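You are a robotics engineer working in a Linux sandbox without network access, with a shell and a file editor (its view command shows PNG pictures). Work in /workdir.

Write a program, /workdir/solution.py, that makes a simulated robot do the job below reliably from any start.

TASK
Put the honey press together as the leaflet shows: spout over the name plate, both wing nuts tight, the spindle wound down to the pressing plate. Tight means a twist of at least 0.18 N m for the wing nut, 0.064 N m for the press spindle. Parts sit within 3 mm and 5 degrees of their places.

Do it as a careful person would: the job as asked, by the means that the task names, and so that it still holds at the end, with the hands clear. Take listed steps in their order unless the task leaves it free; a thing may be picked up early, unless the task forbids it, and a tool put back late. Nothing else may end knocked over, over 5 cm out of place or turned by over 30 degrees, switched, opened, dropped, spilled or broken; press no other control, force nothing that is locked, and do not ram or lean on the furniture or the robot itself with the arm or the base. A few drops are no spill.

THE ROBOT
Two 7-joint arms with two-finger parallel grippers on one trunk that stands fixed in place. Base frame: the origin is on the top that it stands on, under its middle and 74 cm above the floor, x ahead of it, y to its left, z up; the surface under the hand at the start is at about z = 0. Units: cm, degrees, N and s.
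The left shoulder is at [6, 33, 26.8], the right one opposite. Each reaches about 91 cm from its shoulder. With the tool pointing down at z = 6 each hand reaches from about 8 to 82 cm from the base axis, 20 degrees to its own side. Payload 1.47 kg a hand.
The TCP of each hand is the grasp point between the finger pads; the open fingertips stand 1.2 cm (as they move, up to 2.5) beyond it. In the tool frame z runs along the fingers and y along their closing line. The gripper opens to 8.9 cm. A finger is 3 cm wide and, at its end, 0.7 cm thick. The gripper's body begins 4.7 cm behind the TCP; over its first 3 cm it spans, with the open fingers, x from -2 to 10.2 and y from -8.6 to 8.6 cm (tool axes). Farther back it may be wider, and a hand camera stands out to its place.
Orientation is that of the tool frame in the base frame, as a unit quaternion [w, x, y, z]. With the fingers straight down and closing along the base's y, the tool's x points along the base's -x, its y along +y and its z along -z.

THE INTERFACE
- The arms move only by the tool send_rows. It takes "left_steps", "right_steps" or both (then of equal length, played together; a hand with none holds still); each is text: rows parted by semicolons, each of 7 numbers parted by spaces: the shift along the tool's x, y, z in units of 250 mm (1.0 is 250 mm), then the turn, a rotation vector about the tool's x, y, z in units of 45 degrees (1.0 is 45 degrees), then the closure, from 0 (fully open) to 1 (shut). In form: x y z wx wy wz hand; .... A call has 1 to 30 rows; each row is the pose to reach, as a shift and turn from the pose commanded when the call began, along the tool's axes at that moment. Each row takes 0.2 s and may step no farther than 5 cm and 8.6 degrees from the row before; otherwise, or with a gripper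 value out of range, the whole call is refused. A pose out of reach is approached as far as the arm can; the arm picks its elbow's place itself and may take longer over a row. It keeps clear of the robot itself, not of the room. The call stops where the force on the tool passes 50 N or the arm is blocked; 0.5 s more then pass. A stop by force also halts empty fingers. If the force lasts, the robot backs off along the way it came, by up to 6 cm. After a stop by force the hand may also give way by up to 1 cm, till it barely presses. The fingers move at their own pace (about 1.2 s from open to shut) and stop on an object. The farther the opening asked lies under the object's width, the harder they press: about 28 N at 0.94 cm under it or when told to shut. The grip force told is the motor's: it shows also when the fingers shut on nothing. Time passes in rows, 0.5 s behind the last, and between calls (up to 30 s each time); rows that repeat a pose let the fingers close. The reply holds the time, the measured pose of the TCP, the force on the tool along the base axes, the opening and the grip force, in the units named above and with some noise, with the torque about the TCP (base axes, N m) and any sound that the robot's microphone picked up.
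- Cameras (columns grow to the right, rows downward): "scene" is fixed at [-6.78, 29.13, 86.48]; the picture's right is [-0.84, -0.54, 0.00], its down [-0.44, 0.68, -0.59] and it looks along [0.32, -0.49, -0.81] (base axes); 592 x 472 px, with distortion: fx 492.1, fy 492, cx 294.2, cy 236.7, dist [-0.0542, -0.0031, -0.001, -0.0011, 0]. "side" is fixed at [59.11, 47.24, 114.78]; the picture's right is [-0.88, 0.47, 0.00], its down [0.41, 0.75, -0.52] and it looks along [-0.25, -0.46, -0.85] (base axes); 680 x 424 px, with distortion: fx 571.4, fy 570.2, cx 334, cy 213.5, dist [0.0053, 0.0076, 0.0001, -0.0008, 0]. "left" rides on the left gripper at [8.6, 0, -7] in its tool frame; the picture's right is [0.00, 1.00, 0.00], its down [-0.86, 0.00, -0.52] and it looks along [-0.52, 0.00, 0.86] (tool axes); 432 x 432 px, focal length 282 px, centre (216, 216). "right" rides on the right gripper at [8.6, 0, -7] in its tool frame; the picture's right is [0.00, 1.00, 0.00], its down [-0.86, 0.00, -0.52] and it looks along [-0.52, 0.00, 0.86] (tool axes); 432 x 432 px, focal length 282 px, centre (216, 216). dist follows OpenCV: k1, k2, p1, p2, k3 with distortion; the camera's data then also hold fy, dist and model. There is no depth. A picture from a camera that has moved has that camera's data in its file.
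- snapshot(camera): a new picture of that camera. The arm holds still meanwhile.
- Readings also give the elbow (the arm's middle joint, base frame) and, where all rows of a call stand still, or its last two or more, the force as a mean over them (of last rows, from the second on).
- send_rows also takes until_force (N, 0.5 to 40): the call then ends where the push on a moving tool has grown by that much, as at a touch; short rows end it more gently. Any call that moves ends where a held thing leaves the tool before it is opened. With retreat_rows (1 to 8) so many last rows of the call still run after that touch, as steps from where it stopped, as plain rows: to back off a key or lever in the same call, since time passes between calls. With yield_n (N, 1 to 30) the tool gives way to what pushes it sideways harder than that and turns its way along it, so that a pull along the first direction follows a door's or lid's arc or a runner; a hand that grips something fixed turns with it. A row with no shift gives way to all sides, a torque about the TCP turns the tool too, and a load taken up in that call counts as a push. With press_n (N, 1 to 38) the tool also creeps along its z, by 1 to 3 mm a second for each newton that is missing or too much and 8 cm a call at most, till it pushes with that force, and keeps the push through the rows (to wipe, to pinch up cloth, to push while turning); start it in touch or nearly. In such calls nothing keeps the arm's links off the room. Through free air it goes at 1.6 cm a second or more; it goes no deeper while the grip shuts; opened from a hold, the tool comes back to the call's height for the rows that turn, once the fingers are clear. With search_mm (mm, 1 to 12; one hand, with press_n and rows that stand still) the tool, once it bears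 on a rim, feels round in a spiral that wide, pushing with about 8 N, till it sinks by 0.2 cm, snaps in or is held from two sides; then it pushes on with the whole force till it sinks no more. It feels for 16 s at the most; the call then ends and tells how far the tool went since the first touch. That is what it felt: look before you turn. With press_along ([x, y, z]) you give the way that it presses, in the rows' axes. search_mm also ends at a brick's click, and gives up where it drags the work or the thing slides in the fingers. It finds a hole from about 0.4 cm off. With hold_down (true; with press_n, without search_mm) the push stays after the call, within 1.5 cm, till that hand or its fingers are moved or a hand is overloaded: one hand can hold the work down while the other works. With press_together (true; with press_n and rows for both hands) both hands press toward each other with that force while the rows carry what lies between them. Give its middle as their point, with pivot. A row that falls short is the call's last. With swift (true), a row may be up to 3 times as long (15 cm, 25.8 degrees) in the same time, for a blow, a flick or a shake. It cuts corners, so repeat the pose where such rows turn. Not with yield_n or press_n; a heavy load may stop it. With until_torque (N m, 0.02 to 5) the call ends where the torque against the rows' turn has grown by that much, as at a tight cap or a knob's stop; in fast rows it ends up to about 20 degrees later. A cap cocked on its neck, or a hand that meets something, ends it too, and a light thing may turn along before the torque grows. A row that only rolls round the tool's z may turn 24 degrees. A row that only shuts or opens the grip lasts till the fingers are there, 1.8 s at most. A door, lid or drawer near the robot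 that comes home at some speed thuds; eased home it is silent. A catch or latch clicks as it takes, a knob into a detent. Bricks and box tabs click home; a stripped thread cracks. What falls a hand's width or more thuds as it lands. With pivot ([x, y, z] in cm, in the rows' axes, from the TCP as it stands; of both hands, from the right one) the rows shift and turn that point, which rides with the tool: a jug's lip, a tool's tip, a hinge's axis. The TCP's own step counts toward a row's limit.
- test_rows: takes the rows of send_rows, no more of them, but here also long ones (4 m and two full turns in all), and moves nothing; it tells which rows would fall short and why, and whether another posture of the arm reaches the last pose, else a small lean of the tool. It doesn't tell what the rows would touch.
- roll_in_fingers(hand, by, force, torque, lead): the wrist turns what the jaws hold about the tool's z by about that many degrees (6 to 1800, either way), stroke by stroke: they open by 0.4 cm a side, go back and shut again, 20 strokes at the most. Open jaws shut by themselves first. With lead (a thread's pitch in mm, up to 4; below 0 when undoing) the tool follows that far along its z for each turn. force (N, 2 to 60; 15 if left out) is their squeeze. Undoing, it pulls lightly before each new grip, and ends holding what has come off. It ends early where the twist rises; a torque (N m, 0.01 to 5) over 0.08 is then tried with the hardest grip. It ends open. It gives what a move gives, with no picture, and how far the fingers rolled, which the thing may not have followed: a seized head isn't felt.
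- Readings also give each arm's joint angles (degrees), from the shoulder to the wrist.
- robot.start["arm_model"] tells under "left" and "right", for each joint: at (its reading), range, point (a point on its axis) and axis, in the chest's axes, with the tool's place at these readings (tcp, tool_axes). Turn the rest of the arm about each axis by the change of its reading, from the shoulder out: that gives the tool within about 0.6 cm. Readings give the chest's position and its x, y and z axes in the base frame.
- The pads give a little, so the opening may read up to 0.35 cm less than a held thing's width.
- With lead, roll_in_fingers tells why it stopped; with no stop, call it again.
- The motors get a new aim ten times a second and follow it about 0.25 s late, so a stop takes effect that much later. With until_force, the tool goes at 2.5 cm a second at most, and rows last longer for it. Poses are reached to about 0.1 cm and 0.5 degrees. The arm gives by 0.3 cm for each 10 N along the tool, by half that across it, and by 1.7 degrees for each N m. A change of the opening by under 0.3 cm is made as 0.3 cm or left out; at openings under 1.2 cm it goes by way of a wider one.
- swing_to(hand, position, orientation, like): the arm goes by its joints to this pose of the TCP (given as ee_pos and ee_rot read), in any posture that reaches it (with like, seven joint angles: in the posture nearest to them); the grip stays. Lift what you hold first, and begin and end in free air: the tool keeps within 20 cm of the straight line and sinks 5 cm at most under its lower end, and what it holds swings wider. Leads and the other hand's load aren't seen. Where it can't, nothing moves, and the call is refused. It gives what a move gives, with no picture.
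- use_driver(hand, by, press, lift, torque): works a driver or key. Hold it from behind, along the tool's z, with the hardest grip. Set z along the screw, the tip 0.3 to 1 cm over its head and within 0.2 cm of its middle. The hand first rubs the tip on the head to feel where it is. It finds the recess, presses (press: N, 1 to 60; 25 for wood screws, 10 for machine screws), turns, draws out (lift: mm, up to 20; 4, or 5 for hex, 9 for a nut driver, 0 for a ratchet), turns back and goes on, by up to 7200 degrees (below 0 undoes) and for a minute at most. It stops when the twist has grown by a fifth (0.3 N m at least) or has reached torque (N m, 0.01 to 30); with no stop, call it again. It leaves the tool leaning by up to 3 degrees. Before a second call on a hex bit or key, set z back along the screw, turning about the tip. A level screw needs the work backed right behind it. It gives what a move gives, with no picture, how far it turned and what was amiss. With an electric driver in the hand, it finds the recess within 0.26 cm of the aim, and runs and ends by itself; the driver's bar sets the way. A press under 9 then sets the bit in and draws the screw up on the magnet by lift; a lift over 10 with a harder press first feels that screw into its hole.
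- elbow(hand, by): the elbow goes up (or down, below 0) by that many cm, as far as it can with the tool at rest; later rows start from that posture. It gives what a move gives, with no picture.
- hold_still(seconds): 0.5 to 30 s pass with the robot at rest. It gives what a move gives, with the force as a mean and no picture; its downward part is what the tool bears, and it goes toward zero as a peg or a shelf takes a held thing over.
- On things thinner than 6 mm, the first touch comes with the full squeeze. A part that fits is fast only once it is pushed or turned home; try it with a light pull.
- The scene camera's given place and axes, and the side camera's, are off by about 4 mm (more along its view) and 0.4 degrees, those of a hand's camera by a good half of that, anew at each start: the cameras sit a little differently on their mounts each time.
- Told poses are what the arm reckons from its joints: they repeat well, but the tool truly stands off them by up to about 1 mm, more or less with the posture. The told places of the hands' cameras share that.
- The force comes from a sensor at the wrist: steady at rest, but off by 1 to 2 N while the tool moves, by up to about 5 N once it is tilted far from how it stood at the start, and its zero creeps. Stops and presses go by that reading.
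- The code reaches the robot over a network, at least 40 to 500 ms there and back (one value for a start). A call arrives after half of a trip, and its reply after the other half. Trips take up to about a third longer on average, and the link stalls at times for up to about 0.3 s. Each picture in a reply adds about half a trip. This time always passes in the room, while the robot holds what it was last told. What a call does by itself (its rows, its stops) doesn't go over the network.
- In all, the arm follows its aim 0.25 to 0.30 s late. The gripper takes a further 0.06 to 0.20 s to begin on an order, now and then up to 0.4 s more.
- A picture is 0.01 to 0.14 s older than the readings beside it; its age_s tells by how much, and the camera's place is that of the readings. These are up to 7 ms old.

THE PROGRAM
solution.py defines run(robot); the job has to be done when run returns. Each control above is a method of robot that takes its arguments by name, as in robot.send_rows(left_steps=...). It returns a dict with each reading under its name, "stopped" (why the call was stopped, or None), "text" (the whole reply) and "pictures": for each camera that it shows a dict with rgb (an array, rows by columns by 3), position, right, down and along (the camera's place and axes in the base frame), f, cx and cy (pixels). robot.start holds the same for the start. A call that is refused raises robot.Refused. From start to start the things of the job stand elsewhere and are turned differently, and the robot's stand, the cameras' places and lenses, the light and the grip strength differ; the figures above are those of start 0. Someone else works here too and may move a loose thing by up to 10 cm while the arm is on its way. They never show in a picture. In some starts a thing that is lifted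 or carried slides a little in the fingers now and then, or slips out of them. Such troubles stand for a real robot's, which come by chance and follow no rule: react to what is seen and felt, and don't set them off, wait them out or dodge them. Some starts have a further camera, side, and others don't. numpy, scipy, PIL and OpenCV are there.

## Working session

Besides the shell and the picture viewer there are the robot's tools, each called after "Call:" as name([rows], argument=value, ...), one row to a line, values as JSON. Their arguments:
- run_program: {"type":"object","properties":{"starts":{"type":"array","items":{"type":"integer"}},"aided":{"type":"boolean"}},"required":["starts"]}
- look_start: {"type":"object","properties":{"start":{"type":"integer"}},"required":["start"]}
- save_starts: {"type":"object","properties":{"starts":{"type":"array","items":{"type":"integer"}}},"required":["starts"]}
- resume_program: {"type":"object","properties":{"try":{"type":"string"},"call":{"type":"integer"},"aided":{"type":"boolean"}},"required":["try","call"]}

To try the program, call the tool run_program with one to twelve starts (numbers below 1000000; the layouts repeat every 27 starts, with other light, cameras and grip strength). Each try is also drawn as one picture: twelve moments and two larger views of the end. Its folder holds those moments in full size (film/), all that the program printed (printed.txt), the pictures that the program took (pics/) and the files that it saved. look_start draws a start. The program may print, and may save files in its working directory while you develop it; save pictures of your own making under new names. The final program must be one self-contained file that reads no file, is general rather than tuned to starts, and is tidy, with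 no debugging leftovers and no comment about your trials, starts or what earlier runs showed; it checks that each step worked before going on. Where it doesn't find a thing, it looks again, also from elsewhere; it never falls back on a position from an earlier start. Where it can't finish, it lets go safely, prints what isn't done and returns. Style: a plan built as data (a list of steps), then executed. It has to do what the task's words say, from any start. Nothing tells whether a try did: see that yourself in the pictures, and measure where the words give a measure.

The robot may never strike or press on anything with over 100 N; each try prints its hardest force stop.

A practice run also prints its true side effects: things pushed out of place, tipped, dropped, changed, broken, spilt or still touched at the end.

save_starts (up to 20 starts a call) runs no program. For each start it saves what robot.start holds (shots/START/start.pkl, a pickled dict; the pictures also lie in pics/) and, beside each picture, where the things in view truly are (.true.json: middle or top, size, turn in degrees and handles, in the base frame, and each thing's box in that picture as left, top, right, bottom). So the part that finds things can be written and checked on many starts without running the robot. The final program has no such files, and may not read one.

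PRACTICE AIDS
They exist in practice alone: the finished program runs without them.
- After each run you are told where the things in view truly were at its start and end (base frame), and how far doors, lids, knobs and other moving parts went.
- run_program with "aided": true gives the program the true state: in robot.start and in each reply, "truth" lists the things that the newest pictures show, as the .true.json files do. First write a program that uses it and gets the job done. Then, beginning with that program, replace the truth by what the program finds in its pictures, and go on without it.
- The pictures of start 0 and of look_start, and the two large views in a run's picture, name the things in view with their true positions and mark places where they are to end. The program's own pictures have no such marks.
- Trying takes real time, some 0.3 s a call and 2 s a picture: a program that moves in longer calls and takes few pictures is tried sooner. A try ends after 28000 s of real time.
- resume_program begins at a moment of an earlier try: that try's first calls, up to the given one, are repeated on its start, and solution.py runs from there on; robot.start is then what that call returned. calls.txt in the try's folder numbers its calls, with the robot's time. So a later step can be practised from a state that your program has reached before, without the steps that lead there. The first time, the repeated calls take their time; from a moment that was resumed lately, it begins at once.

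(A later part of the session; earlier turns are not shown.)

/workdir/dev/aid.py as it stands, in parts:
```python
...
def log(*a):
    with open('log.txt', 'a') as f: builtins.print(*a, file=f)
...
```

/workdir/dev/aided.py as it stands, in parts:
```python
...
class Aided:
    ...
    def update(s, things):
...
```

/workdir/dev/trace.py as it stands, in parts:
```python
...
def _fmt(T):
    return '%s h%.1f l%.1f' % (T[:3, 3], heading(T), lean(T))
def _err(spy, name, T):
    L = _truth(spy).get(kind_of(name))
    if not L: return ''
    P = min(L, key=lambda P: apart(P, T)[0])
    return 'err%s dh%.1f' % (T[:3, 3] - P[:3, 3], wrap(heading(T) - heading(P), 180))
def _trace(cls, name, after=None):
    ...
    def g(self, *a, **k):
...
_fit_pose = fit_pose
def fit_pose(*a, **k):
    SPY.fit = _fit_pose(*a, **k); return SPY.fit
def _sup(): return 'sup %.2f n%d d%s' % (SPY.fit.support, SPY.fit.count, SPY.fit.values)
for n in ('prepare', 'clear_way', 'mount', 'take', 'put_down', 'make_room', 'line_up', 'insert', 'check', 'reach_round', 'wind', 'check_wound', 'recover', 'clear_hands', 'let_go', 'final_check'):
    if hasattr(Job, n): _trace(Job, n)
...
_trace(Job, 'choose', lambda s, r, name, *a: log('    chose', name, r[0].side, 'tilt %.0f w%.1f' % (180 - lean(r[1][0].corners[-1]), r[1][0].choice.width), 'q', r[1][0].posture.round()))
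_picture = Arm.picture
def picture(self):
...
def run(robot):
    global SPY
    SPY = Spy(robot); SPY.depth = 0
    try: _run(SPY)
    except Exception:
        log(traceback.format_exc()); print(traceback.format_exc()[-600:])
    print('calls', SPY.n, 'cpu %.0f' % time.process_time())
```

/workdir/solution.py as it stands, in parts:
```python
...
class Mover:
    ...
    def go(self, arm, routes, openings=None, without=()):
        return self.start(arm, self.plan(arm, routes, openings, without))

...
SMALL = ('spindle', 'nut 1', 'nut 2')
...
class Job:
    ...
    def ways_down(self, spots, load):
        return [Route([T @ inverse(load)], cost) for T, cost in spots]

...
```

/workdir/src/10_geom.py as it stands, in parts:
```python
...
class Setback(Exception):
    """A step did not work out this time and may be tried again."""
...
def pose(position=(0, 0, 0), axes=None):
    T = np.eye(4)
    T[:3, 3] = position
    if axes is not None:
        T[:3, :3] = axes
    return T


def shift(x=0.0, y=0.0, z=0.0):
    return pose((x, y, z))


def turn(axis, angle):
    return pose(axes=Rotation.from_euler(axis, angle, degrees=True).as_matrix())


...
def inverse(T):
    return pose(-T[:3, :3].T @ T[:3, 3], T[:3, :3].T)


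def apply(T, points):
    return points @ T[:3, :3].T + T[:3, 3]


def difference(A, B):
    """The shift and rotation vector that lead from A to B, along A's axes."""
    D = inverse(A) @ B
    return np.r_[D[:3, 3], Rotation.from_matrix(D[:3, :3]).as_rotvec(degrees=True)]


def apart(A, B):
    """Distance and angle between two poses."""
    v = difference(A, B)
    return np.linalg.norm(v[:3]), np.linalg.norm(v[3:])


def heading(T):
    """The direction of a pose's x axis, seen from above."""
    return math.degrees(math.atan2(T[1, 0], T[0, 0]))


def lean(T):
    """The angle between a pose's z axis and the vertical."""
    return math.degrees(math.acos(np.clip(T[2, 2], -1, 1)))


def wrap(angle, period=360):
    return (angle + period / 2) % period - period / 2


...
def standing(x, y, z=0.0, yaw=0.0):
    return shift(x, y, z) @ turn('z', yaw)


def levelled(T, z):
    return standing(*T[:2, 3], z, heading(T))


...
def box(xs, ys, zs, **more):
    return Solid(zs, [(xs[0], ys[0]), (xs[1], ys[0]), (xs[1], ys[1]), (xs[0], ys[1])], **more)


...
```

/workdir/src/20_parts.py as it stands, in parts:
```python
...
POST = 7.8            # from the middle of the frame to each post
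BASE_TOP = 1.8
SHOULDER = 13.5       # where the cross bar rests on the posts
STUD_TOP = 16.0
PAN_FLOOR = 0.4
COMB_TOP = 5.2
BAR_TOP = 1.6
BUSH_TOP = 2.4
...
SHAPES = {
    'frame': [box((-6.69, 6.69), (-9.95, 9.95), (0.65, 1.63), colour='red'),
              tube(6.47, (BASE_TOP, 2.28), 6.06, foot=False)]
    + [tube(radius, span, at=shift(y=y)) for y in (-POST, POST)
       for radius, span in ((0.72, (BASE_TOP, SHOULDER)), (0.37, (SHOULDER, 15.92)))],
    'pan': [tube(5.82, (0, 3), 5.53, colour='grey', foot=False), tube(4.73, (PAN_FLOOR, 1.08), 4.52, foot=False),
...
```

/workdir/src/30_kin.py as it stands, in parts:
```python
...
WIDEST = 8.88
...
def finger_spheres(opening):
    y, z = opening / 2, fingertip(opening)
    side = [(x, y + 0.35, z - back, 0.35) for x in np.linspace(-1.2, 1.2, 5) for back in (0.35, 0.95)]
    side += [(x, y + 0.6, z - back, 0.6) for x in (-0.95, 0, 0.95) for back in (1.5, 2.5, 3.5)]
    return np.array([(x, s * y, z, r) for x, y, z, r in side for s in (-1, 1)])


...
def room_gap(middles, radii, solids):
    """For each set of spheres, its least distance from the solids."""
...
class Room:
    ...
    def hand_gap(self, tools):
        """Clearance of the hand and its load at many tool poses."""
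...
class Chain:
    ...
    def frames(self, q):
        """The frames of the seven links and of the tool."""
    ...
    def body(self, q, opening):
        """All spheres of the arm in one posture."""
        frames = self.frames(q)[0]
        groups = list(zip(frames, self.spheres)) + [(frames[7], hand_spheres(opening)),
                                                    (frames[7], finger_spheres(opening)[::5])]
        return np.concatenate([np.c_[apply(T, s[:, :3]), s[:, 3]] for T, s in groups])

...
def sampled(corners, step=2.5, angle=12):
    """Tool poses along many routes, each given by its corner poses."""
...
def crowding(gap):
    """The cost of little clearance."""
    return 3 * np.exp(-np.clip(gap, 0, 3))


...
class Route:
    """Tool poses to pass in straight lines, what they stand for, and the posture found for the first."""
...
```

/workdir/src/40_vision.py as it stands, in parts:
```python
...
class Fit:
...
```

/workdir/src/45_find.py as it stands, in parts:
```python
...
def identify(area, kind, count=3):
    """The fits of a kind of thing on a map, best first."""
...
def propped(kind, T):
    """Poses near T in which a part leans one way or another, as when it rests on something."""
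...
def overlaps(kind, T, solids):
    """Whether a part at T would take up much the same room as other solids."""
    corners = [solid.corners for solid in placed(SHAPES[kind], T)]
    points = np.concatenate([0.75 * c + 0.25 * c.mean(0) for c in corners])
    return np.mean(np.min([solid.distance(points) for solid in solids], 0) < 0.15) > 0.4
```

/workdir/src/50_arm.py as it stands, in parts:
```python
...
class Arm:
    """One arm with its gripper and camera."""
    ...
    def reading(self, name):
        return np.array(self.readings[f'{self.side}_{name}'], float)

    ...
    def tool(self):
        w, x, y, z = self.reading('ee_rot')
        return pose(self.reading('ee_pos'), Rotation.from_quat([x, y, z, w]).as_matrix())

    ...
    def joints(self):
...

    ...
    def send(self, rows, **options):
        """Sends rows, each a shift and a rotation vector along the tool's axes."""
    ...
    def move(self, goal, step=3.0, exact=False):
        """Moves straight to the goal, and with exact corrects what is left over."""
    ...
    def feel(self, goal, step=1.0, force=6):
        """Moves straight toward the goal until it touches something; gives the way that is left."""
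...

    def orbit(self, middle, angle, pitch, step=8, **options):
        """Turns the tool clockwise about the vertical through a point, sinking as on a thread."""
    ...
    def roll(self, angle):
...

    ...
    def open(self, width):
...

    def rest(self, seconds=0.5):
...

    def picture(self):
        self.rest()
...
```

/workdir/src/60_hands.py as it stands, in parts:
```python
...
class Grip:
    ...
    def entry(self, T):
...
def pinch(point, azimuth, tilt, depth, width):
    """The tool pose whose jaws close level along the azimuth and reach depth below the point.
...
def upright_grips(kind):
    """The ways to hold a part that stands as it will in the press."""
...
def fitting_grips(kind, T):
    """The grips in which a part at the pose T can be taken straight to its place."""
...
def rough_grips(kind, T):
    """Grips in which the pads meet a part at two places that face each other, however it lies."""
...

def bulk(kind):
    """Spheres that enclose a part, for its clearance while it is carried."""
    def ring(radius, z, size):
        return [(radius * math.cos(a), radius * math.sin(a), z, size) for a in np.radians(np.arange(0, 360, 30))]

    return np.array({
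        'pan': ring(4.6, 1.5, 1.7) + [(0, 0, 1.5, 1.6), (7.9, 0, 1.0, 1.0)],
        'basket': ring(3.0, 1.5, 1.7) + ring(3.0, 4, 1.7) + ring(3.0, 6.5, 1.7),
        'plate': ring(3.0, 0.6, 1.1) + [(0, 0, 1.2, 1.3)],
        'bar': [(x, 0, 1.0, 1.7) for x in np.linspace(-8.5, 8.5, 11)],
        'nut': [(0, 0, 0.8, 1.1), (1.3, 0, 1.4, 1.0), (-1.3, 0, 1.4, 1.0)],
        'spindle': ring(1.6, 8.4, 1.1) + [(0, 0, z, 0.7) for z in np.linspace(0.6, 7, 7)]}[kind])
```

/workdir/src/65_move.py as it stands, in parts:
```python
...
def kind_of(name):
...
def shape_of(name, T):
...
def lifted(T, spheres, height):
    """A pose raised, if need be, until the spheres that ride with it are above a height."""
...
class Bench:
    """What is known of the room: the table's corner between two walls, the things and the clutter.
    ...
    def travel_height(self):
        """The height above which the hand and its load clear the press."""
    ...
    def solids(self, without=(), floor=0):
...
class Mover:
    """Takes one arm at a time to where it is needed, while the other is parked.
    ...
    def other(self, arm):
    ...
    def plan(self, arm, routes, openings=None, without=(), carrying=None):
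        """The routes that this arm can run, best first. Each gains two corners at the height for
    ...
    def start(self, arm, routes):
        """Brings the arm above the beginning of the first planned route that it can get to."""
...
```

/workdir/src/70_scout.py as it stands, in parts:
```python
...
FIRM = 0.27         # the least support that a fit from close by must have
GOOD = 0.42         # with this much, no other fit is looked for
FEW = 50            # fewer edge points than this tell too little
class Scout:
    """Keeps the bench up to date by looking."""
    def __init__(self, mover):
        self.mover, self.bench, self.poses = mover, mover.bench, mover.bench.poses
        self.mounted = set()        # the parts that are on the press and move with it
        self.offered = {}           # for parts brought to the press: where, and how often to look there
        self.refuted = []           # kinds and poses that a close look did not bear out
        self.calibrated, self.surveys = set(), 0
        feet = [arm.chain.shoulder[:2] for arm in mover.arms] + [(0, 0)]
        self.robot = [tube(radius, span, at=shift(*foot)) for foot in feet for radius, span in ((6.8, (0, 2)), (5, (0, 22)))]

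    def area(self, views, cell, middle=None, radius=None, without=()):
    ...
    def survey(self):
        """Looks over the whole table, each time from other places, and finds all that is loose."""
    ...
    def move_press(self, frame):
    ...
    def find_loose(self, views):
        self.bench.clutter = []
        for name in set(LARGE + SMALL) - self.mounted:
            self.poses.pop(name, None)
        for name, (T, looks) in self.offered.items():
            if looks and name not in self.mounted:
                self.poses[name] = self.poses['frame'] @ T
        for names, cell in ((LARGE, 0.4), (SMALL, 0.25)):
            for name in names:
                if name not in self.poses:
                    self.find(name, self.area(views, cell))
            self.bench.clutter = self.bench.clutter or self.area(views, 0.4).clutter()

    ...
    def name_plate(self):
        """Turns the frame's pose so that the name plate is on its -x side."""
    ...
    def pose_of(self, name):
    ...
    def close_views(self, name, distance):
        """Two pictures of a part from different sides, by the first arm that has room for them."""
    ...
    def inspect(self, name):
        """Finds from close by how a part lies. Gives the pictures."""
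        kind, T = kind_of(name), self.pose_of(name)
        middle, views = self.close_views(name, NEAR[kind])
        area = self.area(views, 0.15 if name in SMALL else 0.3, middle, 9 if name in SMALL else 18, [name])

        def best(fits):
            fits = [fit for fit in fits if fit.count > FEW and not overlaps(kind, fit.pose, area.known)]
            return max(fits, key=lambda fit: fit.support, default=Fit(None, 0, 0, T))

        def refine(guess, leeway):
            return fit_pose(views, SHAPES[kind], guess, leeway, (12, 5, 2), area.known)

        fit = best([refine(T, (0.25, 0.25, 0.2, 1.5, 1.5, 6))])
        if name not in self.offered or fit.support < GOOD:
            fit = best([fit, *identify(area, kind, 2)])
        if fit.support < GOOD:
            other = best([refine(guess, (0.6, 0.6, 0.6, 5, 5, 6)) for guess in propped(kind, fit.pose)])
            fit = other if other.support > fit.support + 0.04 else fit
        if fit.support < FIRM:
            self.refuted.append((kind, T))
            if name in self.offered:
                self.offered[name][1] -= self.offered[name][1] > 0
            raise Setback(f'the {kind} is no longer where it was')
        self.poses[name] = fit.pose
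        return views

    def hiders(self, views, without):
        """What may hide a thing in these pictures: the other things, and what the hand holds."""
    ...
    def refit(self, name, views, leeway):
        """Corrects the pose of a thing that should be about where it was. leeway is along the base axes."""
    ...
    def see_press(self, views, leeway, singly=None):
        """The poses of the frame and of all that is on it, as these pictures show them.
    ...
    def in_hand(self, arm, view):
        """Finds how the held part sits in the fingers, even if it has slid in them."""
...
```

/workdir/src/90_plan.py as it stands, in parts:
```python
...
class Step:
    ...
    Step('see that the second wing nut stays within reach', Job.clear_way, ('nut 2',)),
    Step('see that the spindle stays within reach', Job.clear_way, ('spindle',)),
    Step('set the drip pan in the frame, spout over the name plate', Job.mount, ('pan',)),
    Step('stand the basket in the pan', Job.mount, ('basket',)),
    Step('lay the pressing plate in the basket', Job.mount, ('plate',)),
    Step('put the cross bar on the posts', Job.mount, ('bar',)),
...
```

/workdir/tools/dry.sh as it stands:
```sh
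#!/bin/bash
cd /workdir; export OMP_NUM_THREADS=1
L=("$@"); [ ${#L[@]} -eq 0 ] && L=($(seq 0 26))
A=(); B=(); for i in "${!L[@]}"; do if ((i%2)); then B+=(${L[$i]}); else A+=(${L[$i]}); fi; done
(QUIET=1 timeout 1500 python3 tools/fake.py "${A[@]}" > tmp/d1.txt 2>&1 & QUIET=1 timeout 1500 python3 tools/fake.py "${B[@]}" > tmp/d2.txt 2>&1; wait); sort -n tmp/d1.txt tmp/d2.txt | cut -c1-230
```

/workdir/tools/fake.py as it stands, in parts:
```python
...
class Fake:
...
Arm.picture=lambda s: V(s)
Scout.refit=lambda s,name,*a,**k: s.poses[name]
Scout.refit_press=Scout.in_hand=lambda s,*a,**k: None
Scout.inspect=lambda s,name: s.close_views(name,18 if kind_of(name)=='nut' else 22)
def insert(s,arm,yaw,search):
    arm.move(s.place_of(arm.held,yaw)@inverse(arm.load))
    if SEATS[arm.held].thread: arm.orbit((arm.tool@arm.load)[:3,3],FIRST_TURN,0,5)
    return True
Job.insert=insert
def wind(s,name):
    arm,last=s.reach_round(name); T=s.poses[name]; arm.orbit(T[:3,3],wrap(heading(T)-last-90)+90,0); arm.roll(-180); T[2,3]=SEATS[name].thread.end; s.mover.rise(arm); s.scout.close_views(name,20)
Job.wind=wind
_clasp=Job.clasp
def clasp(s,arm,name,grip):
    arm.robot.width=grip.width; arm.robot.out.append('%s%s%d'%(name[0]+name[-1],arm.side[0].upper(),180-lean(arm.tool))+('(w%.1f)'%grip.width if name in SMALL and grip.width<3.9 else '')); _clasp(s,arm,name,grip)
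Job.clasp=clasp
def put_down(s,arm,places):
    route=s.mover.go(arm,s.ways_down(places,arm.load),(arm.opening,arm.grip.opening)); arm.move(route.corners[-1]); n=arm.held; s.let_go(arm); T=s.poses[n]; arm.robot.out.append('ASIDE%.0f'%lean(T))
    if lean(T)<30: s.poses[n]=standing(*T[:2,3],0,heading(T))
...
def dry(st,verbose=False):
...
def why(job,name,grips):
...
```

```bash
cd /workdir && python3 - <<'EOF'
def sub(f, a, b):
    s = open(f).read(); assert s.count(a) == 1, (f, s.count(a), a[:50]); open(f, 'w').write(s.replace(a, b))
f = 'src/70_scout.py'
sub(f, "        self.offered = {}           # for parts brought to the press: where, and how often to look there\n",
       "        self.offered = {}           # where parts were last known on the press, before they were seen to sit\n")
sub(f, """        for name, (T, looks) in self.offered.items():
            if looks and name not in self.mounted:
                self.poses[name] = self.poses['frame'] @ T
""", """        self.poses.update(self.offered)
        self.offered.clear()
""")
s = open(f).read()
a, b = s.index("        def best(fits):"), s.index("        self.poses[name] = fit.pose\n        return views")
s = s[:a] + '''        def as_known():
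            return [fit_pose(views, SHAPES[kind], T, (0.25, 0.25, 0.2, 1.5, 1.5, 6), (12, 5, 2), area.known)]

        def on_table():
            return identify(area, kind, 2)

        def leaning():
            return [fit_pose(views, SHAPES[kind], guess, (0.6, 0.6, 0.6, 5, 5, 6), (12, 5, 2), area.known)
                    for guess in propped(kind, fit.pose)]

        fit = Fit(None, 0.0, 0, T)
        for search in (as_known, on_table, leaning) if lean(T) < 25 and T[2, 3] > 1.5 else (on_table, as_known, leaning):
            if fit.support < GOOD:
                fit = max([fit] + [other for other in search() if other.support > fit.support + 0.04
                                   and other.count > FEW and not overlaps(kind, other.pose, area.known)],
                          key=lambda other: other.support)
        if fit.support < FIRM:
            self.refuted.append((kind, T))
            raise Setback(f'the {kind} is no longer where it was')
''' + s[b:]
open(f, 'w').write(s)
EOF
cat > src/80_job.py <<'EOF'


# ---------------------------------------------------------------------------- the work

@dataclass
class Thread:
    pitch: float
    end: float          # the height of the part when it is wound down
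    twist: float        # N m to which it is tightened
    period: float       # the turn after which it offers the same grip
    grip: Grip


@dataclass
class Seat:
    """A part's place in the frame's axes; for a threaded part, the place where the thread takes."""
    at: np.ndarray
    yaws: tuple         # the turns that it may have there
    entry: float        # how far above its place it first meets the press
    below: str = None   # the part that it is lined up with, if that is not the frame
    thread: Thread = None

    def place(self, poses, yaw):
        """The place in the base frame, given the poses of the frame and of what is on it."""
        T = poses['frame'] @ self.at
        x, y, _ = apply(poses[self.below], np.array([0, 0, self.entry])) if self.below else T[:3, 3]
        return standing(x, y, T[2, 3], heading(T) + yaw)

    def holds(self, T):
        """Whether a part at the pose T, in the frame's axes, sits in this place."""
        off = T[:3, 3] - self.at[:3, 3]
        turned = 0 if self.yaws == ANY else min(abs(wrap(heading(T) - yaw)) for yaw in self.yaws)
        low = self.thread.end - self.at[2, 3] if self.thread else 0
        return np.linalg.norm(off[:2]) < 0.27 and low - 0.4 < off[2] < 0.25 and lean(T) < 3.5 and turned < 3


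ANY = tuple(range(0, 360, 30))
NUT = Thread(0.125, SHOULDER + BAR_TOP, 0.26, 180, Grip(pinch((0, 0, 1.9), 90, 0, 0.45, 0.33), 0.33, 5.4))
SCREW = Thread(0.6, 12.25, 0.14, 60, Grip(pinch((0, 0, 8.4), 30, 0, 1.0, 4.5), 4.5, 6.6))
SEATS = {
    'pan': Seat(shift(z=BASE_TOP), (180,), 0.5),
    'basket': Seat(shift(z=BASE_TOP + PAN_FLOOR), ANY, 0.7, 'pan'),
    'plate': Seat(shift(z=BASE_TOP + PAN_FLOOR + COMB_TOP), ANY, 2.8, 'basket'),
    'bar': Seat(shift(z=SHOULDER), (90, -90), 2.5),
    'nut 1': Seat(shift(0, -POST, STUD_TOP - 0.2), ANY, 0.2, None, NUT),
    'nut 2': Seat(shift(0, POST, STUD_TOP - 0.2), ANY, 0.2, None, NUT),
    'spindle': Seat(shift(z=SHOULDER + BUSH_TOP - 0.6), ANY, 0.6, 'bar', SCREW),
}
HOVER = 0.5         # the gap at which a part is lined up
FIRST_TURN = 45     # a threaded part is turned by so much before it is let go
SNUG = 0.06         # N m from which on a thread is turned in small steps


@dataclass
class Errand:
    """An arm, its routes to one grip on a part, and spots on the table unless the part goes to its seat."""
    arm: Arm
    routes: list
    spots: list = None


class Job:
    """The steps of the work. Each raises a Setback unless it sees or feels that it has worked."""

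    def __init__(self, robot):
        self.bench = Bench()
        self.mover = Mover(robot, self.bench)
        self.scout, self.poses = Scout(self.mover), self.bench.poses

    def prepare(self):
        for arm in self.mover.arms:
            arm.move(shift(z=max(0, 38 - arm.tool[2, 3])) @ arm.tool)
        self.scout.survey()
        self.scout.name_plate()

    # ---- choosing what to do with a part

    def ways_on(self, name, load, spots=None):
        """The routes that bring a held part to its seat, or down on one of the spots."""
        seat, at = SEATS[name], inverse(load)
        if spots:
            return [Route([T @ at], cost) for T, cost in spots]
        turns = (0, -FIRST_TURN) if seat.thread else (0,)
        return [Route([shift(z=seat.entry + HOVER) @ seat.place(self.poses, yaw) @ at]
                      + [seat.place(self.poses, yaw + more) @ at for more in turns], 0, yaw) for yaw in seat.yaws]

    def picks(self, arm, name, grips, spots):
        """The arm's routes to those of the grips that leave the hand room to go on; best first."""
        T, found = self.scout.pose_of(name), []
        rise = lifted(T, bulk(kind_of(name)), self.bench.travel_height()) @ inverse(T)
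        for opening in sorted({grip.opening for grip in grips}):
            group = sorted((grip for grip in grips if grip.opening == opening), key=lambda grip: grip.cost)
            openings = opening, min(grip.width for grip in group)
            tools = sampled([[shift(z=4) @ grip.entry(T), grip.entry(T), T @ grip.at] for grip in group], 1)
            gaps = self.mover.room(arm, [opening]).hand_gap(tools.reshape(-1, 4, 4)).reshape(len(group), -1).min(1)
            room, routes, taken = self.mover.room(arm, openings, [name]), [], set()
            for k in np.argsort([grip.cost for grip in group] + crowding(gaps)):
                grip = group[k]
                if gaps[k] >= 0 and grip.at[:3, :3].tobytes() not in taken:
                    corners = np.array([route.corners for route in self.ways_on(name, inverse(grip.at), spots)])
                    gap = room.hand_gap(corners.reshape(-1, 4, 4)).reshape(len(corners), -1).min(1).max()
                    if gap >= 0:
                        taken.add(grip.at[:3, :3].tobytes())
                        routes.append(Route([rise @ grip.entry(T), grip.entry(T), T @ grip.at, rise @ T @ grip.at],
                                            grip.cost + crowding(gap), grip))
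            found += self.mover.plan(arm, routes, openings, [name])
        return sorted(found, key=lambda route: route.cost)

    def errand(self, name, grips, spots=None):
        """The best errand with one of these grips, if there is any."""
        for arm in self.mover.arms:
            picks, totals = self.picks(arm, name, grips, spots), {}
            for pick in picks:
                grip, load = pick.choice, inverse(pick.choice.at)
                if grip not in totals and len(totals) < 8 and pick.cost + 1.5 < min(totals.values(), default=np.inf):
                    puts = self.mover.plan(arm, self.ways_on(name, load, spots), (grip.opening, grip.width), [name],
                                           (name, load, pick.posture))
                    totals[grip] = pick.cost + puts[0].cost if puts else np.inf
            if min(totals.values(), default=np.inf) < np.inf:
                return Errand(arm, [pick for pick in picks if pick.choice is min(totals, key=totals.get)], spots)
        return None

    def free_spots(self, name, attitudes):
        """Poses on the table that are well clear of all else, each with the cost of its attitude."""
        frame = self.poses['frame'][:3, 3]
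        places = np.array([(x, y, 1.0) for x in range(18, 50, 3) for y in frame[1] + np.arange(-30, 31, 3)])
        room = np.min([solid.distance(places) for solid in self.bench.solids([name])[1:] + self.scout.robot], 0)
        best = np.argsort(np.linalg.norm(places - frame, axis=1) / 20 - np.minimum(room, 11))[:12:3]
        spots = []
        for rank, attitude in enumerate(pose(axes=T[:3, :3]) for T in attitudes):
            corners = np.concatenate([solid.corners for solid in shape_of(name, attitude)])
            attitude = shift(*-corners.mean(0)[:2], -corners[:, 2].min()) @ attitude
            spots += [(standing(x, y, 0, yaw) @ attitude, 0.4 * rank) for x, y, _ in places[best] for yaw in range(0, 360, 45)]
        return spots

    def errand_aside(self, name):
        """An errand that brings a part out into the open, nearer to upright if that can be done."""
        for grips, attitudes in shifts(kind_of(name), self.poses[name]):
            errand = self.errand(name, grips, self.free_spots(name, attitudes))
            if errand:
                return errand
        return None

    def next_errand(self, name):
        return self.errand(name, fitting_grips(kind_of(name), self.poses[name])) or self.errand_aside(name)

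    # ---- taking and putting down

    def above(self, name, grip):
        """The tool pose with the fingertips just over a part, on the way to a grip."""
        T = self.poses[name]
        top = max(solid.corners[:, 2].max() for solid in shape_of(name, T))
        tips = apply(grip.entry(T), finger_spheres(grip.opening)[:, :3])[:, 2].min()
        return shift(z=top + 1.5 - tips) @ grip.entry(T)

    def lower(self, arm, goal):
        if arm.feel(goal) > 0.3:
            raise Setback(f'something is in the way of the {arm.side} hand')

    def clasp(self, arm, name, grip):
        arm.open(0)
        arm.rest()
        if abs(arm.opening - grip.width) > min(0.6, 0.1 + grip.width / 5):
            raise Setback(f'the fingers did not close on the {kind_of(name)}')

    def take(self, name, errand):
        arm, grip = errand.arm, errand.routes[0].choice
        arm.open(grip.opening)
        self.mover.start(arm, errand.routes)
        for _ in range(2):
            self.scout.refit(name, [arm.picture()], (0.3, 0.3, 0.06, 0.3, 0.3, 3))
            self.lower(arm, self.above(name, grip))
        arm.move(self.above(name, grip), exact=True)
        self.lower(arm, grip.entry(self.poses[name]))
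        if grip.beside:
            self.lower(arm, self.poses[name] @ grip.at)
        self.clasp(arm, name, grip)
        arm.held, arm.load, arm.grip = name, inverse(grip.at), grip
        self.mover.rise(arm)
        self.scout.in_hand(arm, arm.picture())

    def let_go(self, arm):
        self.poses[arm.held], arm.held = arm.tool @ arm.load, None
        arm.open(arm.grip.opening)
        self.mover.rise(arm)

    def put_down(self, arm, spots):
        self.scout.offered.pop(arm.held, None)
        goal = self.mover.go(arm, self.ways_on(arm.held, arm.load, spots), (arm.opening, arm.grip.opening)).corners[-1]
        if arm.feel(shift(z=1) @ goal) < 0.3:
            arm.feel(shift(z=-0.5) @ goal, 0.1, 3)
        self.let_go(arm)

    def clear_way(self, name):
        """Moves a small part aside now if the built-up press would leave no room to take it."""
        self.scout.inspect(name)
        now = dict(self.poses)
        for part in ('pan', 'basket', 'plate', 'bar'):
            self.poses[part] = SEATS[part].place(self.poses, SEATS[part].yaws[0])
        try:
            later = self.next_errand(name)
        finally:
            self.poses.update(now)
        errand = None if later else self.errand_aside(name)
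        if errand:
            self.take(name, errand)
            self.put_down(errand.arm, errand.spots)
            self.scout.inspect(name)

    # ---- putting parts on the press

    def line_up(self, arm, yaw):
        """Brings the held part just over its place, going by pictures that show them both."""
        seat = SEATS[arm.held]
        for _ in range(5):
            view = arm.picture()
            self.scout.in_hand(arm, view)
            place = seat.place(self.scout.see_press([view], 0.12, seat.below), yaw)
            hover = shift(z=seat.entry + HOVER) @ place
            distance, angle = apart(hover, arm.tool @ arm.load)
            if distance > 2:
                self.lower(arm, shift(z=1) @ hover @ inverse(arm.load))
            arm.move(hover @ inverse(arm.load), step=0.5, exact=True)
            if distance < 0.25 and angle < 1.5:
                break
        return place

    def press(self, arm, force, unloaded):
        """The options for a call that presses straight down; unloaded is the reading in free air."""
        return {'press_n': float(np.clip(force + unloaded[2], 1, 15)), 'press_along': (-arm.tool[2, :3]).tolist()}

    def insert(self, arm, place, search):
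        """Lowers the lined-up part; tells whether it went home, or for a thread, whether it holds."""
        seat, hover, unloaded = SEATS[arm.held], arm.tool, arm.reading('force')

        def height():
            return (arm.tool @ arm.load)[2, 3] - place[2, 3]

        def sink():
            arm.feel(shift(z=-0.4 - height()) @ arm.tool, 0.07 if seat.thread else 0.14, 4)

        sink()
        if search and height() > seat.entry - 0.3:
            arm.send([np.zeros(6)] * 2, search_mm=4, **self.press(arm, 6, unloaded))
            sink()
        if seat.thread:
            arm.orbit((arm.tool @ arm.load)[:3, 3], FIRST_TURN, 0, 5, **self.press(arm, 5, unloaded))
            arm.rest()
            home = height() < 0.3 and arm.feel(shift(z=0.8) @ arm.tool, 0.07, 4) > 0.35
        else:
            home = height() < 0.25
        if not home:
            arm.feel(shift(z=hover[2, 3] - arm.tool[2, 3]) @ arm.tool, 0.2, 8)
            arm.move(hover)
        return home

    def put_on(self, arm):
        name = arm.held
        yaw = self.mover.go(arm, self.ways_on(name, arm.load), (arm.opening, arm.grip.opening)).choice
        self.scout.offered[name] = SEATS[name].place(self.poses, yaw)
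        if not any(self.insert(arm, self.line_up(arm, yaw), search) for search in (False, True, True)):
            raise Setback(f'the {kind_of(name)} does not go into its place')
        self.let_go(arm)
        self.scout.offered[name] = self.poses[name]

    def sits(self, name):
        """Looks at a part from two sides, and tells whether it sits in its place."""
        seat = SEATS[name]
        self.scout.mounted.discard(name)
        views = self.scout.inspect(name)
        self.scout.offered.pop(name, None)
        if apart(self.poses['frame'] @ seat.at, self.poses[name])[0] > 4:
            return False
        frame = self.scout.see_press(views, 0.3)['frame']
        self.scout.move_press(frame)
        T = inverse(frame) @ self.poses[name]
        if seat.holds(T):
            self.poses[name] = self.poses['frame'] @ levelled(T, T[2, 3] if seat.thread else seat.at[2, 3])
            self.scout.mounted.add(name)
        return seat.holds(T)

    def mount(self, name):
        """Brings a part to its place, or starts it on its thread; by way of the table if need be."""
        for tries in itertools.count():
            if self.sits(name):
                return
            errand = tries < 4 and self.next_errand(name)
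            if not errand:
                raise Setback(f'there is no way to get the {kind_of(name)} to its place')
            self.take(name, errand)
            if errand.spots:
                self.put_down(errand.arm, errand.spots)
            else:
                self.put_on(errand.arm)

    # ---- threads

    def reach_round(self, name):
        """Brings a hand over a threaded part and finds its axis from both ends of a stroke.

        Gives the arm and the part's heading at which a stroke ends.
        """
        thread, T = SEATS[name].thread, self.poses[name]
        grip, (x, y, z) = thread.grip, T[:3, 3]
        routes = [Route([standing(x, y, height, yaw - turned) @ grip.at
                         for height, turned in ((z, 0), (z, 95), (thread.end, 190))], 0, yaw - 185) for yaw in ANY]
        arm = self.mover.arms[0]
        arm.open(grip.opening)
        route = self.mover.go(arm, routes, (grip.opening, grip.width), [name])
        self.lower(arm, shift(z=2.5) @ route.corners[2])
        views = [arm.picture()]
        arm.roll(180)
        views.append(arm.picture())
        T = self.scout.refit(name, views, (0.2, 0.2, 0.1, 0.3, 0.3, 10))
        ahead = 185 - (route.choice + 185 - heading(T)) % thread.period
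        self.poses[name] = standing(*T[:3, 3], route.choice + ahead)
        arm.roll(5 - ahead)
        arm.move(shift(z=2) @ self.poses[name] @ grip.at, exact=True)
        self.lower(arm, self.poses[name] @ grip.at)
        return arm, route.choice

    def screw_down(self, name):
        """Turns a started part stroke by stroke, and in small steps where its twist has begun to rise."""
        thread, (arm, last) = SEATS[name].thread, self.reach_round(name)
        grip, small_steps = thread.grip, 2

        def ahead():
            return wrap(heading(self.poses[name]) - last - 90) + 90

        def screw(angle, **options):
            before, T = heading(arm.tool), self.poses[name]
            reply = arm.orbit(T[:3, 3], angle, thread.pitch, **options)
            turned = wrap(before - heading(arm.tool) - 90) + 90
            self.poses[name] = self.scout.offered[name] = shift(z=-thread.pitch * turned / 360) @ T @ turn('z', -turned)
            return reply

        while self.poses[name][2, 3] > thread.end - 0.35:
            arm.move(self.poses[name] @ grip.at, exact=True)
            arm.rest()
            free = arm.reading('ft_torque')[2]
            self.clasp(arm, name, grip)
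            while ahead() > 3:
                if small_steps:
                    screw(3)
                    arm.rest()
                    twist = arm.reading('ft_torque')[2] - free
                    if twist >= thread.twist:
                        arm.open(grip.opening)
                        return self.mover.rise(arm)
                    small_steps -= twist < SNUG
                elif screw(ahead(), until_torque=SNUG)['stopped']:
                    small_steps = 8
            arm.open(grip.opening)
            arm.roll(-180)
            self.poses[name] = self.poses[name] @ turn('z', 180)
        raise Setback(f'the {kind_of(name)} does not get tight')

    def wind(self, name):
        """Winds a started part down until it is tight, and looks whether it is all the way down."""
        if name not in self.scout.mounted:
            self.mount(name)
        self.scout.mounted.discard(name)
        self.scout.offered[name] = self.poses[name]
        self.screw_down(name)
        if not self.sits(name) or self.poses[name][2, 3] > SEATS[name].thread.end + 0.25:
            raise Setback(f'the {kind_of(name)} is not wound down')

    def review(self):
        """Looks whether all parts are still in their places."""
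        _, views = self.scout.close_views('plate', 32)
        frame = self.scout.see_press(views, 0.3)['frame']
        for name, seat in SEATS.items():
            fit = fit_pose(views, SHAPES[kind_of(name)], self.poses[name], (0.1, 0.1, 0.1, 0.3, 0.3, 2), (8, 4, 2),
                           self.scout.hiders(views, [name]))
            if fit.count > FEW and (fit.support < FIRM or not seat.holds(inverse(frame) @ fit.pose)):
                raise Setback(f'the {kind_of(name)} has left its place')

    # ---- setbacks

    def clear_hands(self):
        """Puts down what is held, opens the fingers and lifts the hands."""
        for arm in self.mover.arms:
            arm.rest()
            if arm.opening < 0.15:
                arm.held = None
            if arm.held:
                T = self.poses[arm.held]
                self.put_down(arm, [(T, -3)] * int(T[2, 3] < 1.5) + self.free_spots(arm.held, [T]))
            if arm.reading('grasp_force') > 5:
                arm.open(np.clip(arm.opening + 1, 2.6, WIDEST))
            self.mover.rise(arm)

    def recover(self):
        self.clear_hands()
        if 'frame' in self.poses:
            self.scout.survey()
EOF
python3 - <<'EOF'
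def sub(f, a, b):
    s = open(f).read(); assert s.count(a) == 1, (f, s.count(a), a[:50]); open(f, 'w').write(s.replace(a, b))
f='/workdir/src/60_hands.py'
sub(f, "def bulk(kind):", '''def shifts(kind, T):
    """Ways to bring a part elsewhere on the table, as grips and attitudes to leave it in; best first."""
    if lean(T) < 25 and kind not in ('nut', 'spindle'):
        yield upright_grips(kind), [shift()]
    elif kind == 'nut' and lean(T) > 25:
        grips, side = rough_grips(kind, T), math.copysign(1, T[2, 1])
        yield [grip for grip in grips if abs(grip.at[0, 1]) > 0.98], [turn('x', side * angle) for angle in (5, 15, 25)]
        yield grips, [turn('x', side * 90)]
    else:
        yield rough_grips(kind, T), [T]


def bulk(kind):''')
f='/workdir/src/90_plan.py'
sub(f, "('spindle',)),\n]\nATTEMPTS = 5", "('spindle',)),\n    Step('look the press over', Job.review),\n]\nATTEMPTS = 8")
EOF
```

```text
(no output)
```

```bash
cd /workdir && python3 - <<'EOF'
def sub(f, a, b):
    s = open(f).read(); assert s.count(a) == 1, (f, s.count(a), a[:50]); open(f, 'w').write(s.replace(a, b))
f='src/80_job.py'
sub(f, """            while ahead() > 3:
                if small_steps:
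                    screw(3)
                    arm.rest()
                    twist = arm.reading('ft_torque')[2] - free
                    if twist >= thread.twist:
                        arm.open(grip.opening)
                        return self.mover.rise(arm)
                    small_steps -= twist < SNUG
                elif screw(ahead(), until_torque=SNUG)['stopped']:
                    small_steps = 8
""", """            for _ in range(70):
                if ahead() <= 3:
                    break
                if small_steps:
                    screw(3)
                    arm.rest()
                    twist = arm.reading('ft_torque')[2] - free
                    if twist >= thread.twist:
                        arm.open(grip.opening)
                        return self.mover.rise(arm)
                    small_steps -= twist < SNUG
                elif screw(ahead(), until_torque=SNUG)['stopped']:
                    small_steps = 8
""")
sub(f, """        self.scout.offered.pop(name, None)
        if apart(self.poses['frame'] @ seat.at, self.poses[name])[0] > 4:
            return False
        frame""", """        if apart(self.poses['frame'] @ seat.at, self.poses[name])[0] > 4:
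            self.scout.offered.pop(name, None)
            return False
        self.scout.offered[name] = self.poses[name]
        frame""")
sub(f, """            self.scout.mounted.add(name)
""", """            self.scout.mounted.add(name)
            del self.scout.offered[name]
""")
sub(f, """            arm.rest()
            if arm.opening < 0.15:""", """            arm.rest(1.5)
            if arm.opening < 0.15:""")
f='dev/trace.py'
s=open(f).read()
a,b=s.index("for n in ('prepare'"),s.index('_picture = Arm.picture')
s=s[:a]+'''for n in ('prepare', 'clear_way', 'mount', 'take', 'put_down', 'put_on', 'line_up', 'insert', 'sits', 'reach_round', 'wind', 'recover', 'clear_hands', 'let_go', 'review'):
    _trace(Job, n)
for n in ('survey', 'calibrate', 'name_plate', 'inspect'):
    _trace(Scout, n)
_Fit = Fit
def _best(T):
    f = min((f for f in SPY.fits[-60:]), key=lambda f: sum(apart(f.pose, T)))
    return 'sup %.2f n%d' % (f.support, f.count)
def _see(s, r, views, lw, singly=None):
    f = SPY.fits[-2 if singly else -1]
    log('    press', _fmt(r['frame']), 'sup %.2f n%d d%s' % (f.support, f.count, f.values), _err(SPY, 'frame', r['frame']))
    if singly: log('    below', singly, _fmt(r[singly]), _sup(), _err(SPY, singly, r[singly]))
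_trace(Scout, 'refit', lambda s, r, name, *a: log('    refit', name, _fmt(r), _sup(), _err(SPY, name, r)))
_trace(Scout, 'see_press', _see)
_trace(Scout, 'in_hand', lambda s, r, arm, *a: log('    in hand', arm.held, _fmt(arm.tool @ arm.load), 'sups', np.array([f.support for f in SPY.fits[-11:]]), 'n%d' % SPY.fit.count, 'd', difference(arm.grip.at @ arm.load, np.eye(4)), _err(SPY, arm.held, arm.tool @ arm.load)))
_trace(Scout, 'inspect', lambda s, r, name: log('    inspected', name, _fmt(s.poses[name]), _best(s.poses[name]), _err(SPY, name, s.poses[name])))
_trace(Scout, 'calibrate', lambda s, r, arm: log('    mount', arm.mount))
_trace(Scout, 'survey', lambda s, r: [log('    found', n, _fmt(T), _best(T)) for n, T in s.poses.items()] + [log('    corner', s.bench.corner, 'clutter', [(c.at[:2, 3], round(c.radius, 1)) for c in s.bench.clutter])])
_trace(Job, 'errand', lambda s, r, name, grips, *a: log('    errand', name, len(grips), 'aside' if a else 'seat', *((r.arm.side, 'tilt %.0f w%.1f' % (180 - lean(r.routes[0].corners[-1]), r.routes[0].choice.width), 'q', r.routes[0].posture.round()) if r else ('none',))))
_trace(Job, 'sits', lambda s, r, name: log('    sits', name, r))
'''+s[b:]
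s=s.replace("SPY.fit = _fit_pose(*a, **k); return SPY.fit","SPY.fit = _fit_pose(*a, **k); SPY.fits = SPY.fits[-300:] + [SPY.fit]; return SPY.fit").replace("SPY.depth = 0","SPY.depth = 0; SPY.fits = []").replace("SPY.fits[-60:]","SPY.fits")
open(f,'w').write(s)
f='tools/fake.py'
s=open(f).read()
a,b=s.index("Scout.refit=lambda"),s.index("_clasp=Job.clasp")
s=s[:a]+'''Scout.refit=lambda s,name,*a,**k: s.poses[name]
Scout.in_hand=lambda s,*a,**k: None
Scout.see_press=lambda s,*a,**k: dict(s.poses)
Scout.inspect=lambda s,name: s.close_views(name,NEAR[kind_of(name)])[1]
Job.review=lambda s: s.scout.close_views('plate',32)
def insert(s,arm,place,search):
    arm.move(place@inverse(arm.load))
    if SEATS[arm.held].thread: arm.orbit((arm.tool@arm.load)[:3,3],FIRST_TURN,0,5)
    return True
Job.insert=insert
def screw_down(s,name):
    arm,last=s.reach_round(name); T=s.poses[name]; arm.orbit(T[:3,3],wrap(heading(T)-last-90)+90,0); arm.roll(-180); T[2,3]=SEATS[name].thread.end; s.mover.rise(arm)
Job.screw_down=screw_down
'''+s[b:]
s=s.replace("s.ways_down(places,arm.load)","s.ways_on(arm.held,arm.load,places)").replace("if name in SMALL and grip.width<3.9 else","if (name in SMALL and grip.width<3.9 or name=='basket' and grip.width<1) else")
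open(f,'w').write(s)
EOF
time tools/dry.sh 0 18 19 22
```

```text
0 62s calls 294 swings 19 gap 2.5( the panr104) | pnR14 btR15 peR0 brR0 n1R0(w3.9) ASIDE90 n1R0(w1.2) ASIDE90 n1R0(w3.9) ASIDE90 n1R0(w1.2) ASIDE90 FAIL start the first wing nut: there is no way to get the nut to its place
18 67s calls 386 swings 43 gap -3.1( the barr355) | pnR14 btR0 peR14 brR0 n1R30(w3.9) ASIDE90 n1L30 n2R0 seR14
19 53s calls 357 swings 27 gap 3.0(e basketr135) | pnL15 btR14 peR0 brR0 n1R15 n2R29 seR0
22 56s calls 380 swings 28 gap 2.5( the panr106) | pnL15 btR0 peR0 brR0 n1R29 n2R29(w3.9) ASIDE90 n2R0 seR0
real	2m5.442s
user	3m34.105s
sys	0m15.046s
```

```bash
cd /workdir && cat > tmp/e.py <<'EOF'
import sys; sys.argv=sys.argv[:1]
exec(open('/workdir/tools/fake.py').read())
_e=Job.errand
def e(s,name,grips,spots=None):
    r=_e(s,name,grips,spots)
    if kind_of(name)=='nut':
        print('errand',name,len(grips),bool(spots),bool(r),s.poses[name][:3,3],'lean %.0f roll %.0f'%(lean(s.poses[name]),np.degrees(np.arcsin(s.poses[name][2,0]))))
        if not r and not spots and 'bar' in s.scout.mounted:
            why(s,name,grips); 
            for arm in s.mover.arms: print(arm.side,len(s.picks(arm,name,grips,None)),[len(s.mover.plan(arm,s.ways_on(name,inverse(g.at)),(g.opening,g.width),[name],(name,inverse(g.at),arm.joints))) for g in grips])
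    return r
Job.errand=e
dry(0)
EOF
python3 tmp/e.py 2>&1 | head -60
```

```text
errand nut 1 4 False False [36.34  9.24  0.88] lean 90 roll 0
errand nut 1 483 True False [36.34  9.24  0.88] lean 90 roll 0
errand nut 1 3394 True True [36.34  9.24  0.88] lean 90 roll 0
errand nut 2 4 False True [ 38.32 -22.34   0.9 ] lean 89 roll -1
errand nut 1 4 False False [36.34  9.24  0.88] lean 90 roll 0
nut 1 [36.34  9.24  0.88] lean 90 roll 0 axis -94
   tilt 30 w4.0 gap -2.63 frame/body -0.68 pan/body -1.42 basket/body -0.44 plate/body -0.07 bar/body -1.93
   tilt 20 w4.0 gap -2.56 frame/body -1.03 basket/body 0.55 bar/body -1.86
   tilt 10 w4.0 gap -2.46 frame/body -0.88 bar/body -1.76
   tilt 0 w4.0 gap -2.41 frame/body -0.55 bar/body -1.71
right 0 [79, 0, 0, 0]
left 0 [2, 0, 0, 0]
errand nut 1 483 True False [36.34  9.24  0.88] lean 90 roll 0
errand nut 1 3394 True True [36.34  9.24  0.88] lean 90 roll 0
errand nut 1 4 False False [33.   11.44  0.89] lean 90 roll 0
nut 1 [33.   11.44  0.89] lean 90 roll 0 axis -90
   tilt 30 w4.0 gap -3.93 frame/body -2.93 pan/body -0.01 bar/body -3.23
   tilt 20 w4.0 gap -3.77 frame/body -1.90 bar/body -3.07
   tilt 10 w4.0 gap -2.45 frame/body -0.58 bar/body -1.75
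   tilt 0 w4.0 gap -1.75 frame/body 0.12 bar/body -1.05
right 0 [80, 0, 0, 0]
left 0 [2, 0, 0, 0]
errand nut 1 483 True False [33.   11.44  0.89] lean 90 roll 0
errand nut 1 3386 True True [33.   11.44  0.89] lean 90 roll 0
errand nut 1 4 False False [33.   11.44  0.89] lean 90 roll -0
nut 1 [33.   11.44  0.89] lean 90 roll -0 axis -90
   tilt 30 w4.0 gap -3.93 frame/body -2.93 pan/body -0.01 bar/body -3.23
   tilt 20 w4.0 gap -3.77 frame/body -1.90 bar/body -3.07
   tilt 10 w4.0 gap -2.45 frame/body -0.58 bar/body -1.75
   tilt 0 w4.0 gap -1.75 frame/body 0.12 bar/body -1.05
right 0 [79, 0, 0, 0]
left 0 [2, 0, 0, 0]
errand nut 1 483 True False [33.   11.44  0.89] lean 90 roll -0
errand nut 1 3386 True True [33.   11.44  0.89] lean 90 roll -0
errand nut 1 4 False False [33.   11.44  0.89] lean 90 roll -0
nut 1 [33.   11.44  0.89] lean 90 roll -0 axis -90
   tilt 30 w4.0 gap -3.93 frame/body -2.93 pan/body -0.01 bar/body -3.23
   tilt 20 w4.0 gap -3.77 frame/body -1.90 bar/body -3.07
   tilt 10 w4.0 gap -2.45 frame/body -0.58 bar/body -1.75
   tilt 0 w4.0 gap -1.75 frame/body 0.12 bar/body -1.05
right 0 [80, 0, 0, 0]
left 0 [2, 0, 0, 0]
errand nut 1 483 True False [33.   11.44  0.89] lean 90 roll -0
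errand nut 1 3386 True True [33.   11.44  0.89] lean 90 roll -0
0 59s calls 294 swings 19 gap 2.5( the panr104) | pnR14 btR15 peR0 brR0 n1R0(w3.9) ASIDE90 n1R0(w1.2) ASIDE90 n1R0(w3.9) ASIDE90 n1R0(w1.2) ASIDE90 FAIL start the first wing nut: there is no way to get the nut to its place
```

```bash
cd /workdir && python3 - <<'EOF'
def sub(f, a, b):
    s = open(f).read(); assert s.count(a) == 1, (f, s.count(a), a[:50]); open(f, 'w').write(s.replace(a, b))
f='src/80_job.py'
sub(f, """            spots += [(standing(x, y, 0, yaw) @ attitude, 0.4 * rank) for x, y, _ in places[best] for yaw in range(0, 360, 45)]
        return spots
""", """            spots += [(standing(x, y, 0, yaw) @ attitude, 0.4 * rank) for x, y, _ in places[best] for yaw in range(0, 360, 45)]
        return [(T, cost + self.awkwardness(name, T)) for T, cost in spots]

    def awkwardness(self, name, T):
        \"\"\"The cost of taking a part again that is left lying at T, with the press built up.\"\"\"
        grips = fitting_grips(kind_of(name), T) if lean(T) > 45 else []
        if not grips:
            return 0
        room = self.mover.room(self.mover.arms[0], [grips[0].opening], [name])
        room.solids.append(box((-6, 6), (-10, 10), (0, 18), at=self.poses['frame']))
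        tools = sampled([[shift(z=16) @ T @ grip.at, T @ grip.at] for grip in grips], 4)
        gaps = room.hand_gap(tools.reshape(-1, 4, 4)).reshape(len(grips), -1).min(1)
        return min([8] + [grip.cost + crowding(gap) for grip, gap in zip(grips, gaps) if gap >= 0])
""")
EOF
cat > tmp/e.py <<'EOF'
import sys; sys.argv=sys.argv[:1]
exec(open('/workdir/tools/fake.py').read())
import traceback
_w=Fake.watch
def w(s,side,q):
    old=s.worst; _w(s,side,q)
    if s.worst<old and s.worst<1:
        a=s.arm(side); B=a.chain.body(q,8.88)[len(a.chain.spheres[0]):]
        S={'wall':s.true.solids()[1:3],'leaf':shape_of('leaflet',s.true.poses['leaflet']),'cl':s.true.clutter}
        print(s.n,side,'%.1f'%s.worst,q.round(),{k:round(room_gap(B[None,:,:3],B[:,3],v)[0],1) for k,v in S.items()},a.chain.frames(q)[0,7,:3,3],[f.name for f in traceback.extract_stack()[3:-2]])
Fake.watch=w
dry(18)
EOF
(python3 tmp/e.py 2>&1 | head -30) & QUIET=1 python3 tools/fake.py 0; wait
```

```text
0 59s calls 329 swings 28 gap 2.5( the panr104) | pnR14 btR15 peR0 brR0 n1R0(w3.9) ASIDE90 n1R30 n2R29 FAIL start the spindle in the bar: the right arm has no room
378 right -0.1 [-97.   9. 109. 125.  40.  95.  49.] {'wall': np.float64(-0.1), 'leaf': np.float64(inf), 'cl': np.float64(inf)} [ 33.39 -10.89  27.81] ['put_on', 'let_go', 'rise', 'move', 'glide', 'send', 'call']
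378 right -1.5 [-99.  12. 111. 124.  39.  95.  53.] {'wall': np.float64(-1.5), 'leaf': np.float64(inf), 'cl': np.float64(inf)} [ 33.39 -10.89  29.74] ['put_on', 'let_go', 'rise', 'move', 'glide', 'send', 'call']
378 right -2.4 [-99.  14. 113. 122.  38.  96.  56.] {'wall': np.float64(-2.4), 'leaf': np.float64(inf), 'cl': np.float64(inf)} [ 33.39 -10.89  31.66] ['put_on', 'let_go', 'rise', 'move', 'glide', 'send', 'call']
378 right -3.1 [-100.   16.  115.  120.   37.   97.   59.] {'wall': np.float64(-3.1), 'leaf': np.float64(inf), 'cl': np.float64(inf)} [ 33.39 -10.89  33.58] ['put_on', 'let_go', 'rise', 'move', 'glide', 'send', 'call']
18 68s calls 409 swings 45 gap -3.1( the barr378) | pnR14 btR0 peR14 brR0 n1R30(w3.9) ASIDE90 n1L0 ASIDE25 n1R0 n2R0 seR14
```

```bash
cd /workdir && python3 - <<'EOF'
def sub(f, a, b):
    s = open(f).read(); assert s.count(a) == 1, (f, s.count(a), a[:50]); open(f, 'w').write(s.replace(a, b))
f='src/80_job.py'
sub(f, """        turns = (0, -FIRST_TURN) if seat.thread else (0,)
        return [Route([shift(z=seat.entry + HOVER) @ seat.place(self.poses, yaw) @ at]
                      + [seat.place(self.poses, yaw + more) @ at for more in turns], 0, yaw) for yaw in seat.yaws]
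""", """        place = seat.place(self.poses, 0)
        stages = [(seat.entry + HOVER, 0), (0, 0)] + [(0, -FIRST_TURN), (11, -FIRST_TURN)] * bool(seat.thread)
        return [Route([place @ standing(0, 0, z, yaw + more) @ at for z, more in stages], 0, yaw) for yaw in seat.yaws]
""")
EOF
cat > tmp/e.py <<'EOF'
import sys; st=int(sys.argv[1]); sys.argv=sys.argv[:1]
exec(open('/workdir/tools/fake.py').read())
import traceback
_s=Mover.start
def s_(s,arm,routes):
    try: return _s(s,arm,routes)
    except NoRoom:
        print('NOROOM',arm.side,arm.held,len(routes),arm.joints.round(),arm.tool[:3,3],[f.name for f in traceback.extract_stack()[2:-1]])
        for r in routes[:5]: print('   ',r.cost,r.straight,r.posture.round())
        raise
Mover.start=s_
_e=Job.errand
def e(s,name,grips,spots=None):
    r=_e(s,name,grips,spots)
    if r: print('errand',name,r.arm.side,[(round(x.cost,1),x.straight,x.posture.round()) for x in r.routes[:2]])
    return r
Job.errand=e
dry(st)
EOF
(python3 tmp/e.py 0 2>&1 | tail -12) & QUIET=1 python3 tools/fake.py 18; wait
```

```text
errand nut 1 right [(np.float64(1.4), True, array([ 28.,   8.,  27., 107.,  -4.,  65., -14.]))]
errand nut 2 right [(np.float64(2.7), False, array([-14., -39.,  11., 154.,  42.,  62.,  87.])), (np.float64(2.7), False, array([-13., -39.,  10., 154.,  41.,  62.,  88.]))]
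errand spindle left [(np.float64(6.3), False, array([-45., -28., 109., 100.,  28.,  73., 133.])), (np.float64(6.3), False, array([-45., -27., 110., 100.,  27.,  72., 133.]))]
errand pan right [(np.float64(2.1), True, array([-37., -27.,  90., 110.,  44.,  75.,  75.]))]
errand basket right [(np.float64(4.3), True, array([-53., -50.,  39., 141.,  17.,  92., -54.])), (np.float64(4.7), False, array([-60., -55.,  43., 141.,  21.,  94., -59.]))]
errand plate right [(np.float64(0.6), True, array([-54., -43.,  42., 138.,  28.,  78., -64.]))]
errand bar right [(np.float64(0.6), True, array([-95., -22., 133.,  94.,  17.,  71., -46.]))]
errand nut 1 right [(np.float64(1.4), True, array([-16.,  40.,  89., 105., -41.,  78.,  11.]))]
errand nut 1 right [(np.float64(2.0), True, array([ -21.,   60.,  108.,  129.,  -84.,   73., -108.]))]
errand nut 2 right [(np.float64(2.7), False, array([-25., -41.,  20., 153.,  47.,  67.,  82.])), (np.float64(2.7), False, array([-24., -41.,  19., 153.,  46.,  67.,  83.]))]
errand spindle left [(np.float64(6.4), False, array([-44., -30., 108.,  99.,  29.,  73., 132.])), (np.float64(6.4), False, array([-45., -28., 109.,  99.,  28.,  73., 133.]))]
0 61s calls 388 swings 43 gap 2.5( the panr104) | pnR14 btR15 peR0 brR0 n1R0(w3.9) ASIDE90 n1R30 n2R29 seL0
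18 73s calls 408 swings 45 gap 1.3( the panr106) | pnR14 btR0 peR14 brR0 n1R30(w3.9) ASIDE90 n1L0 ASIDE25 n1R0 n2R0 seR14
```

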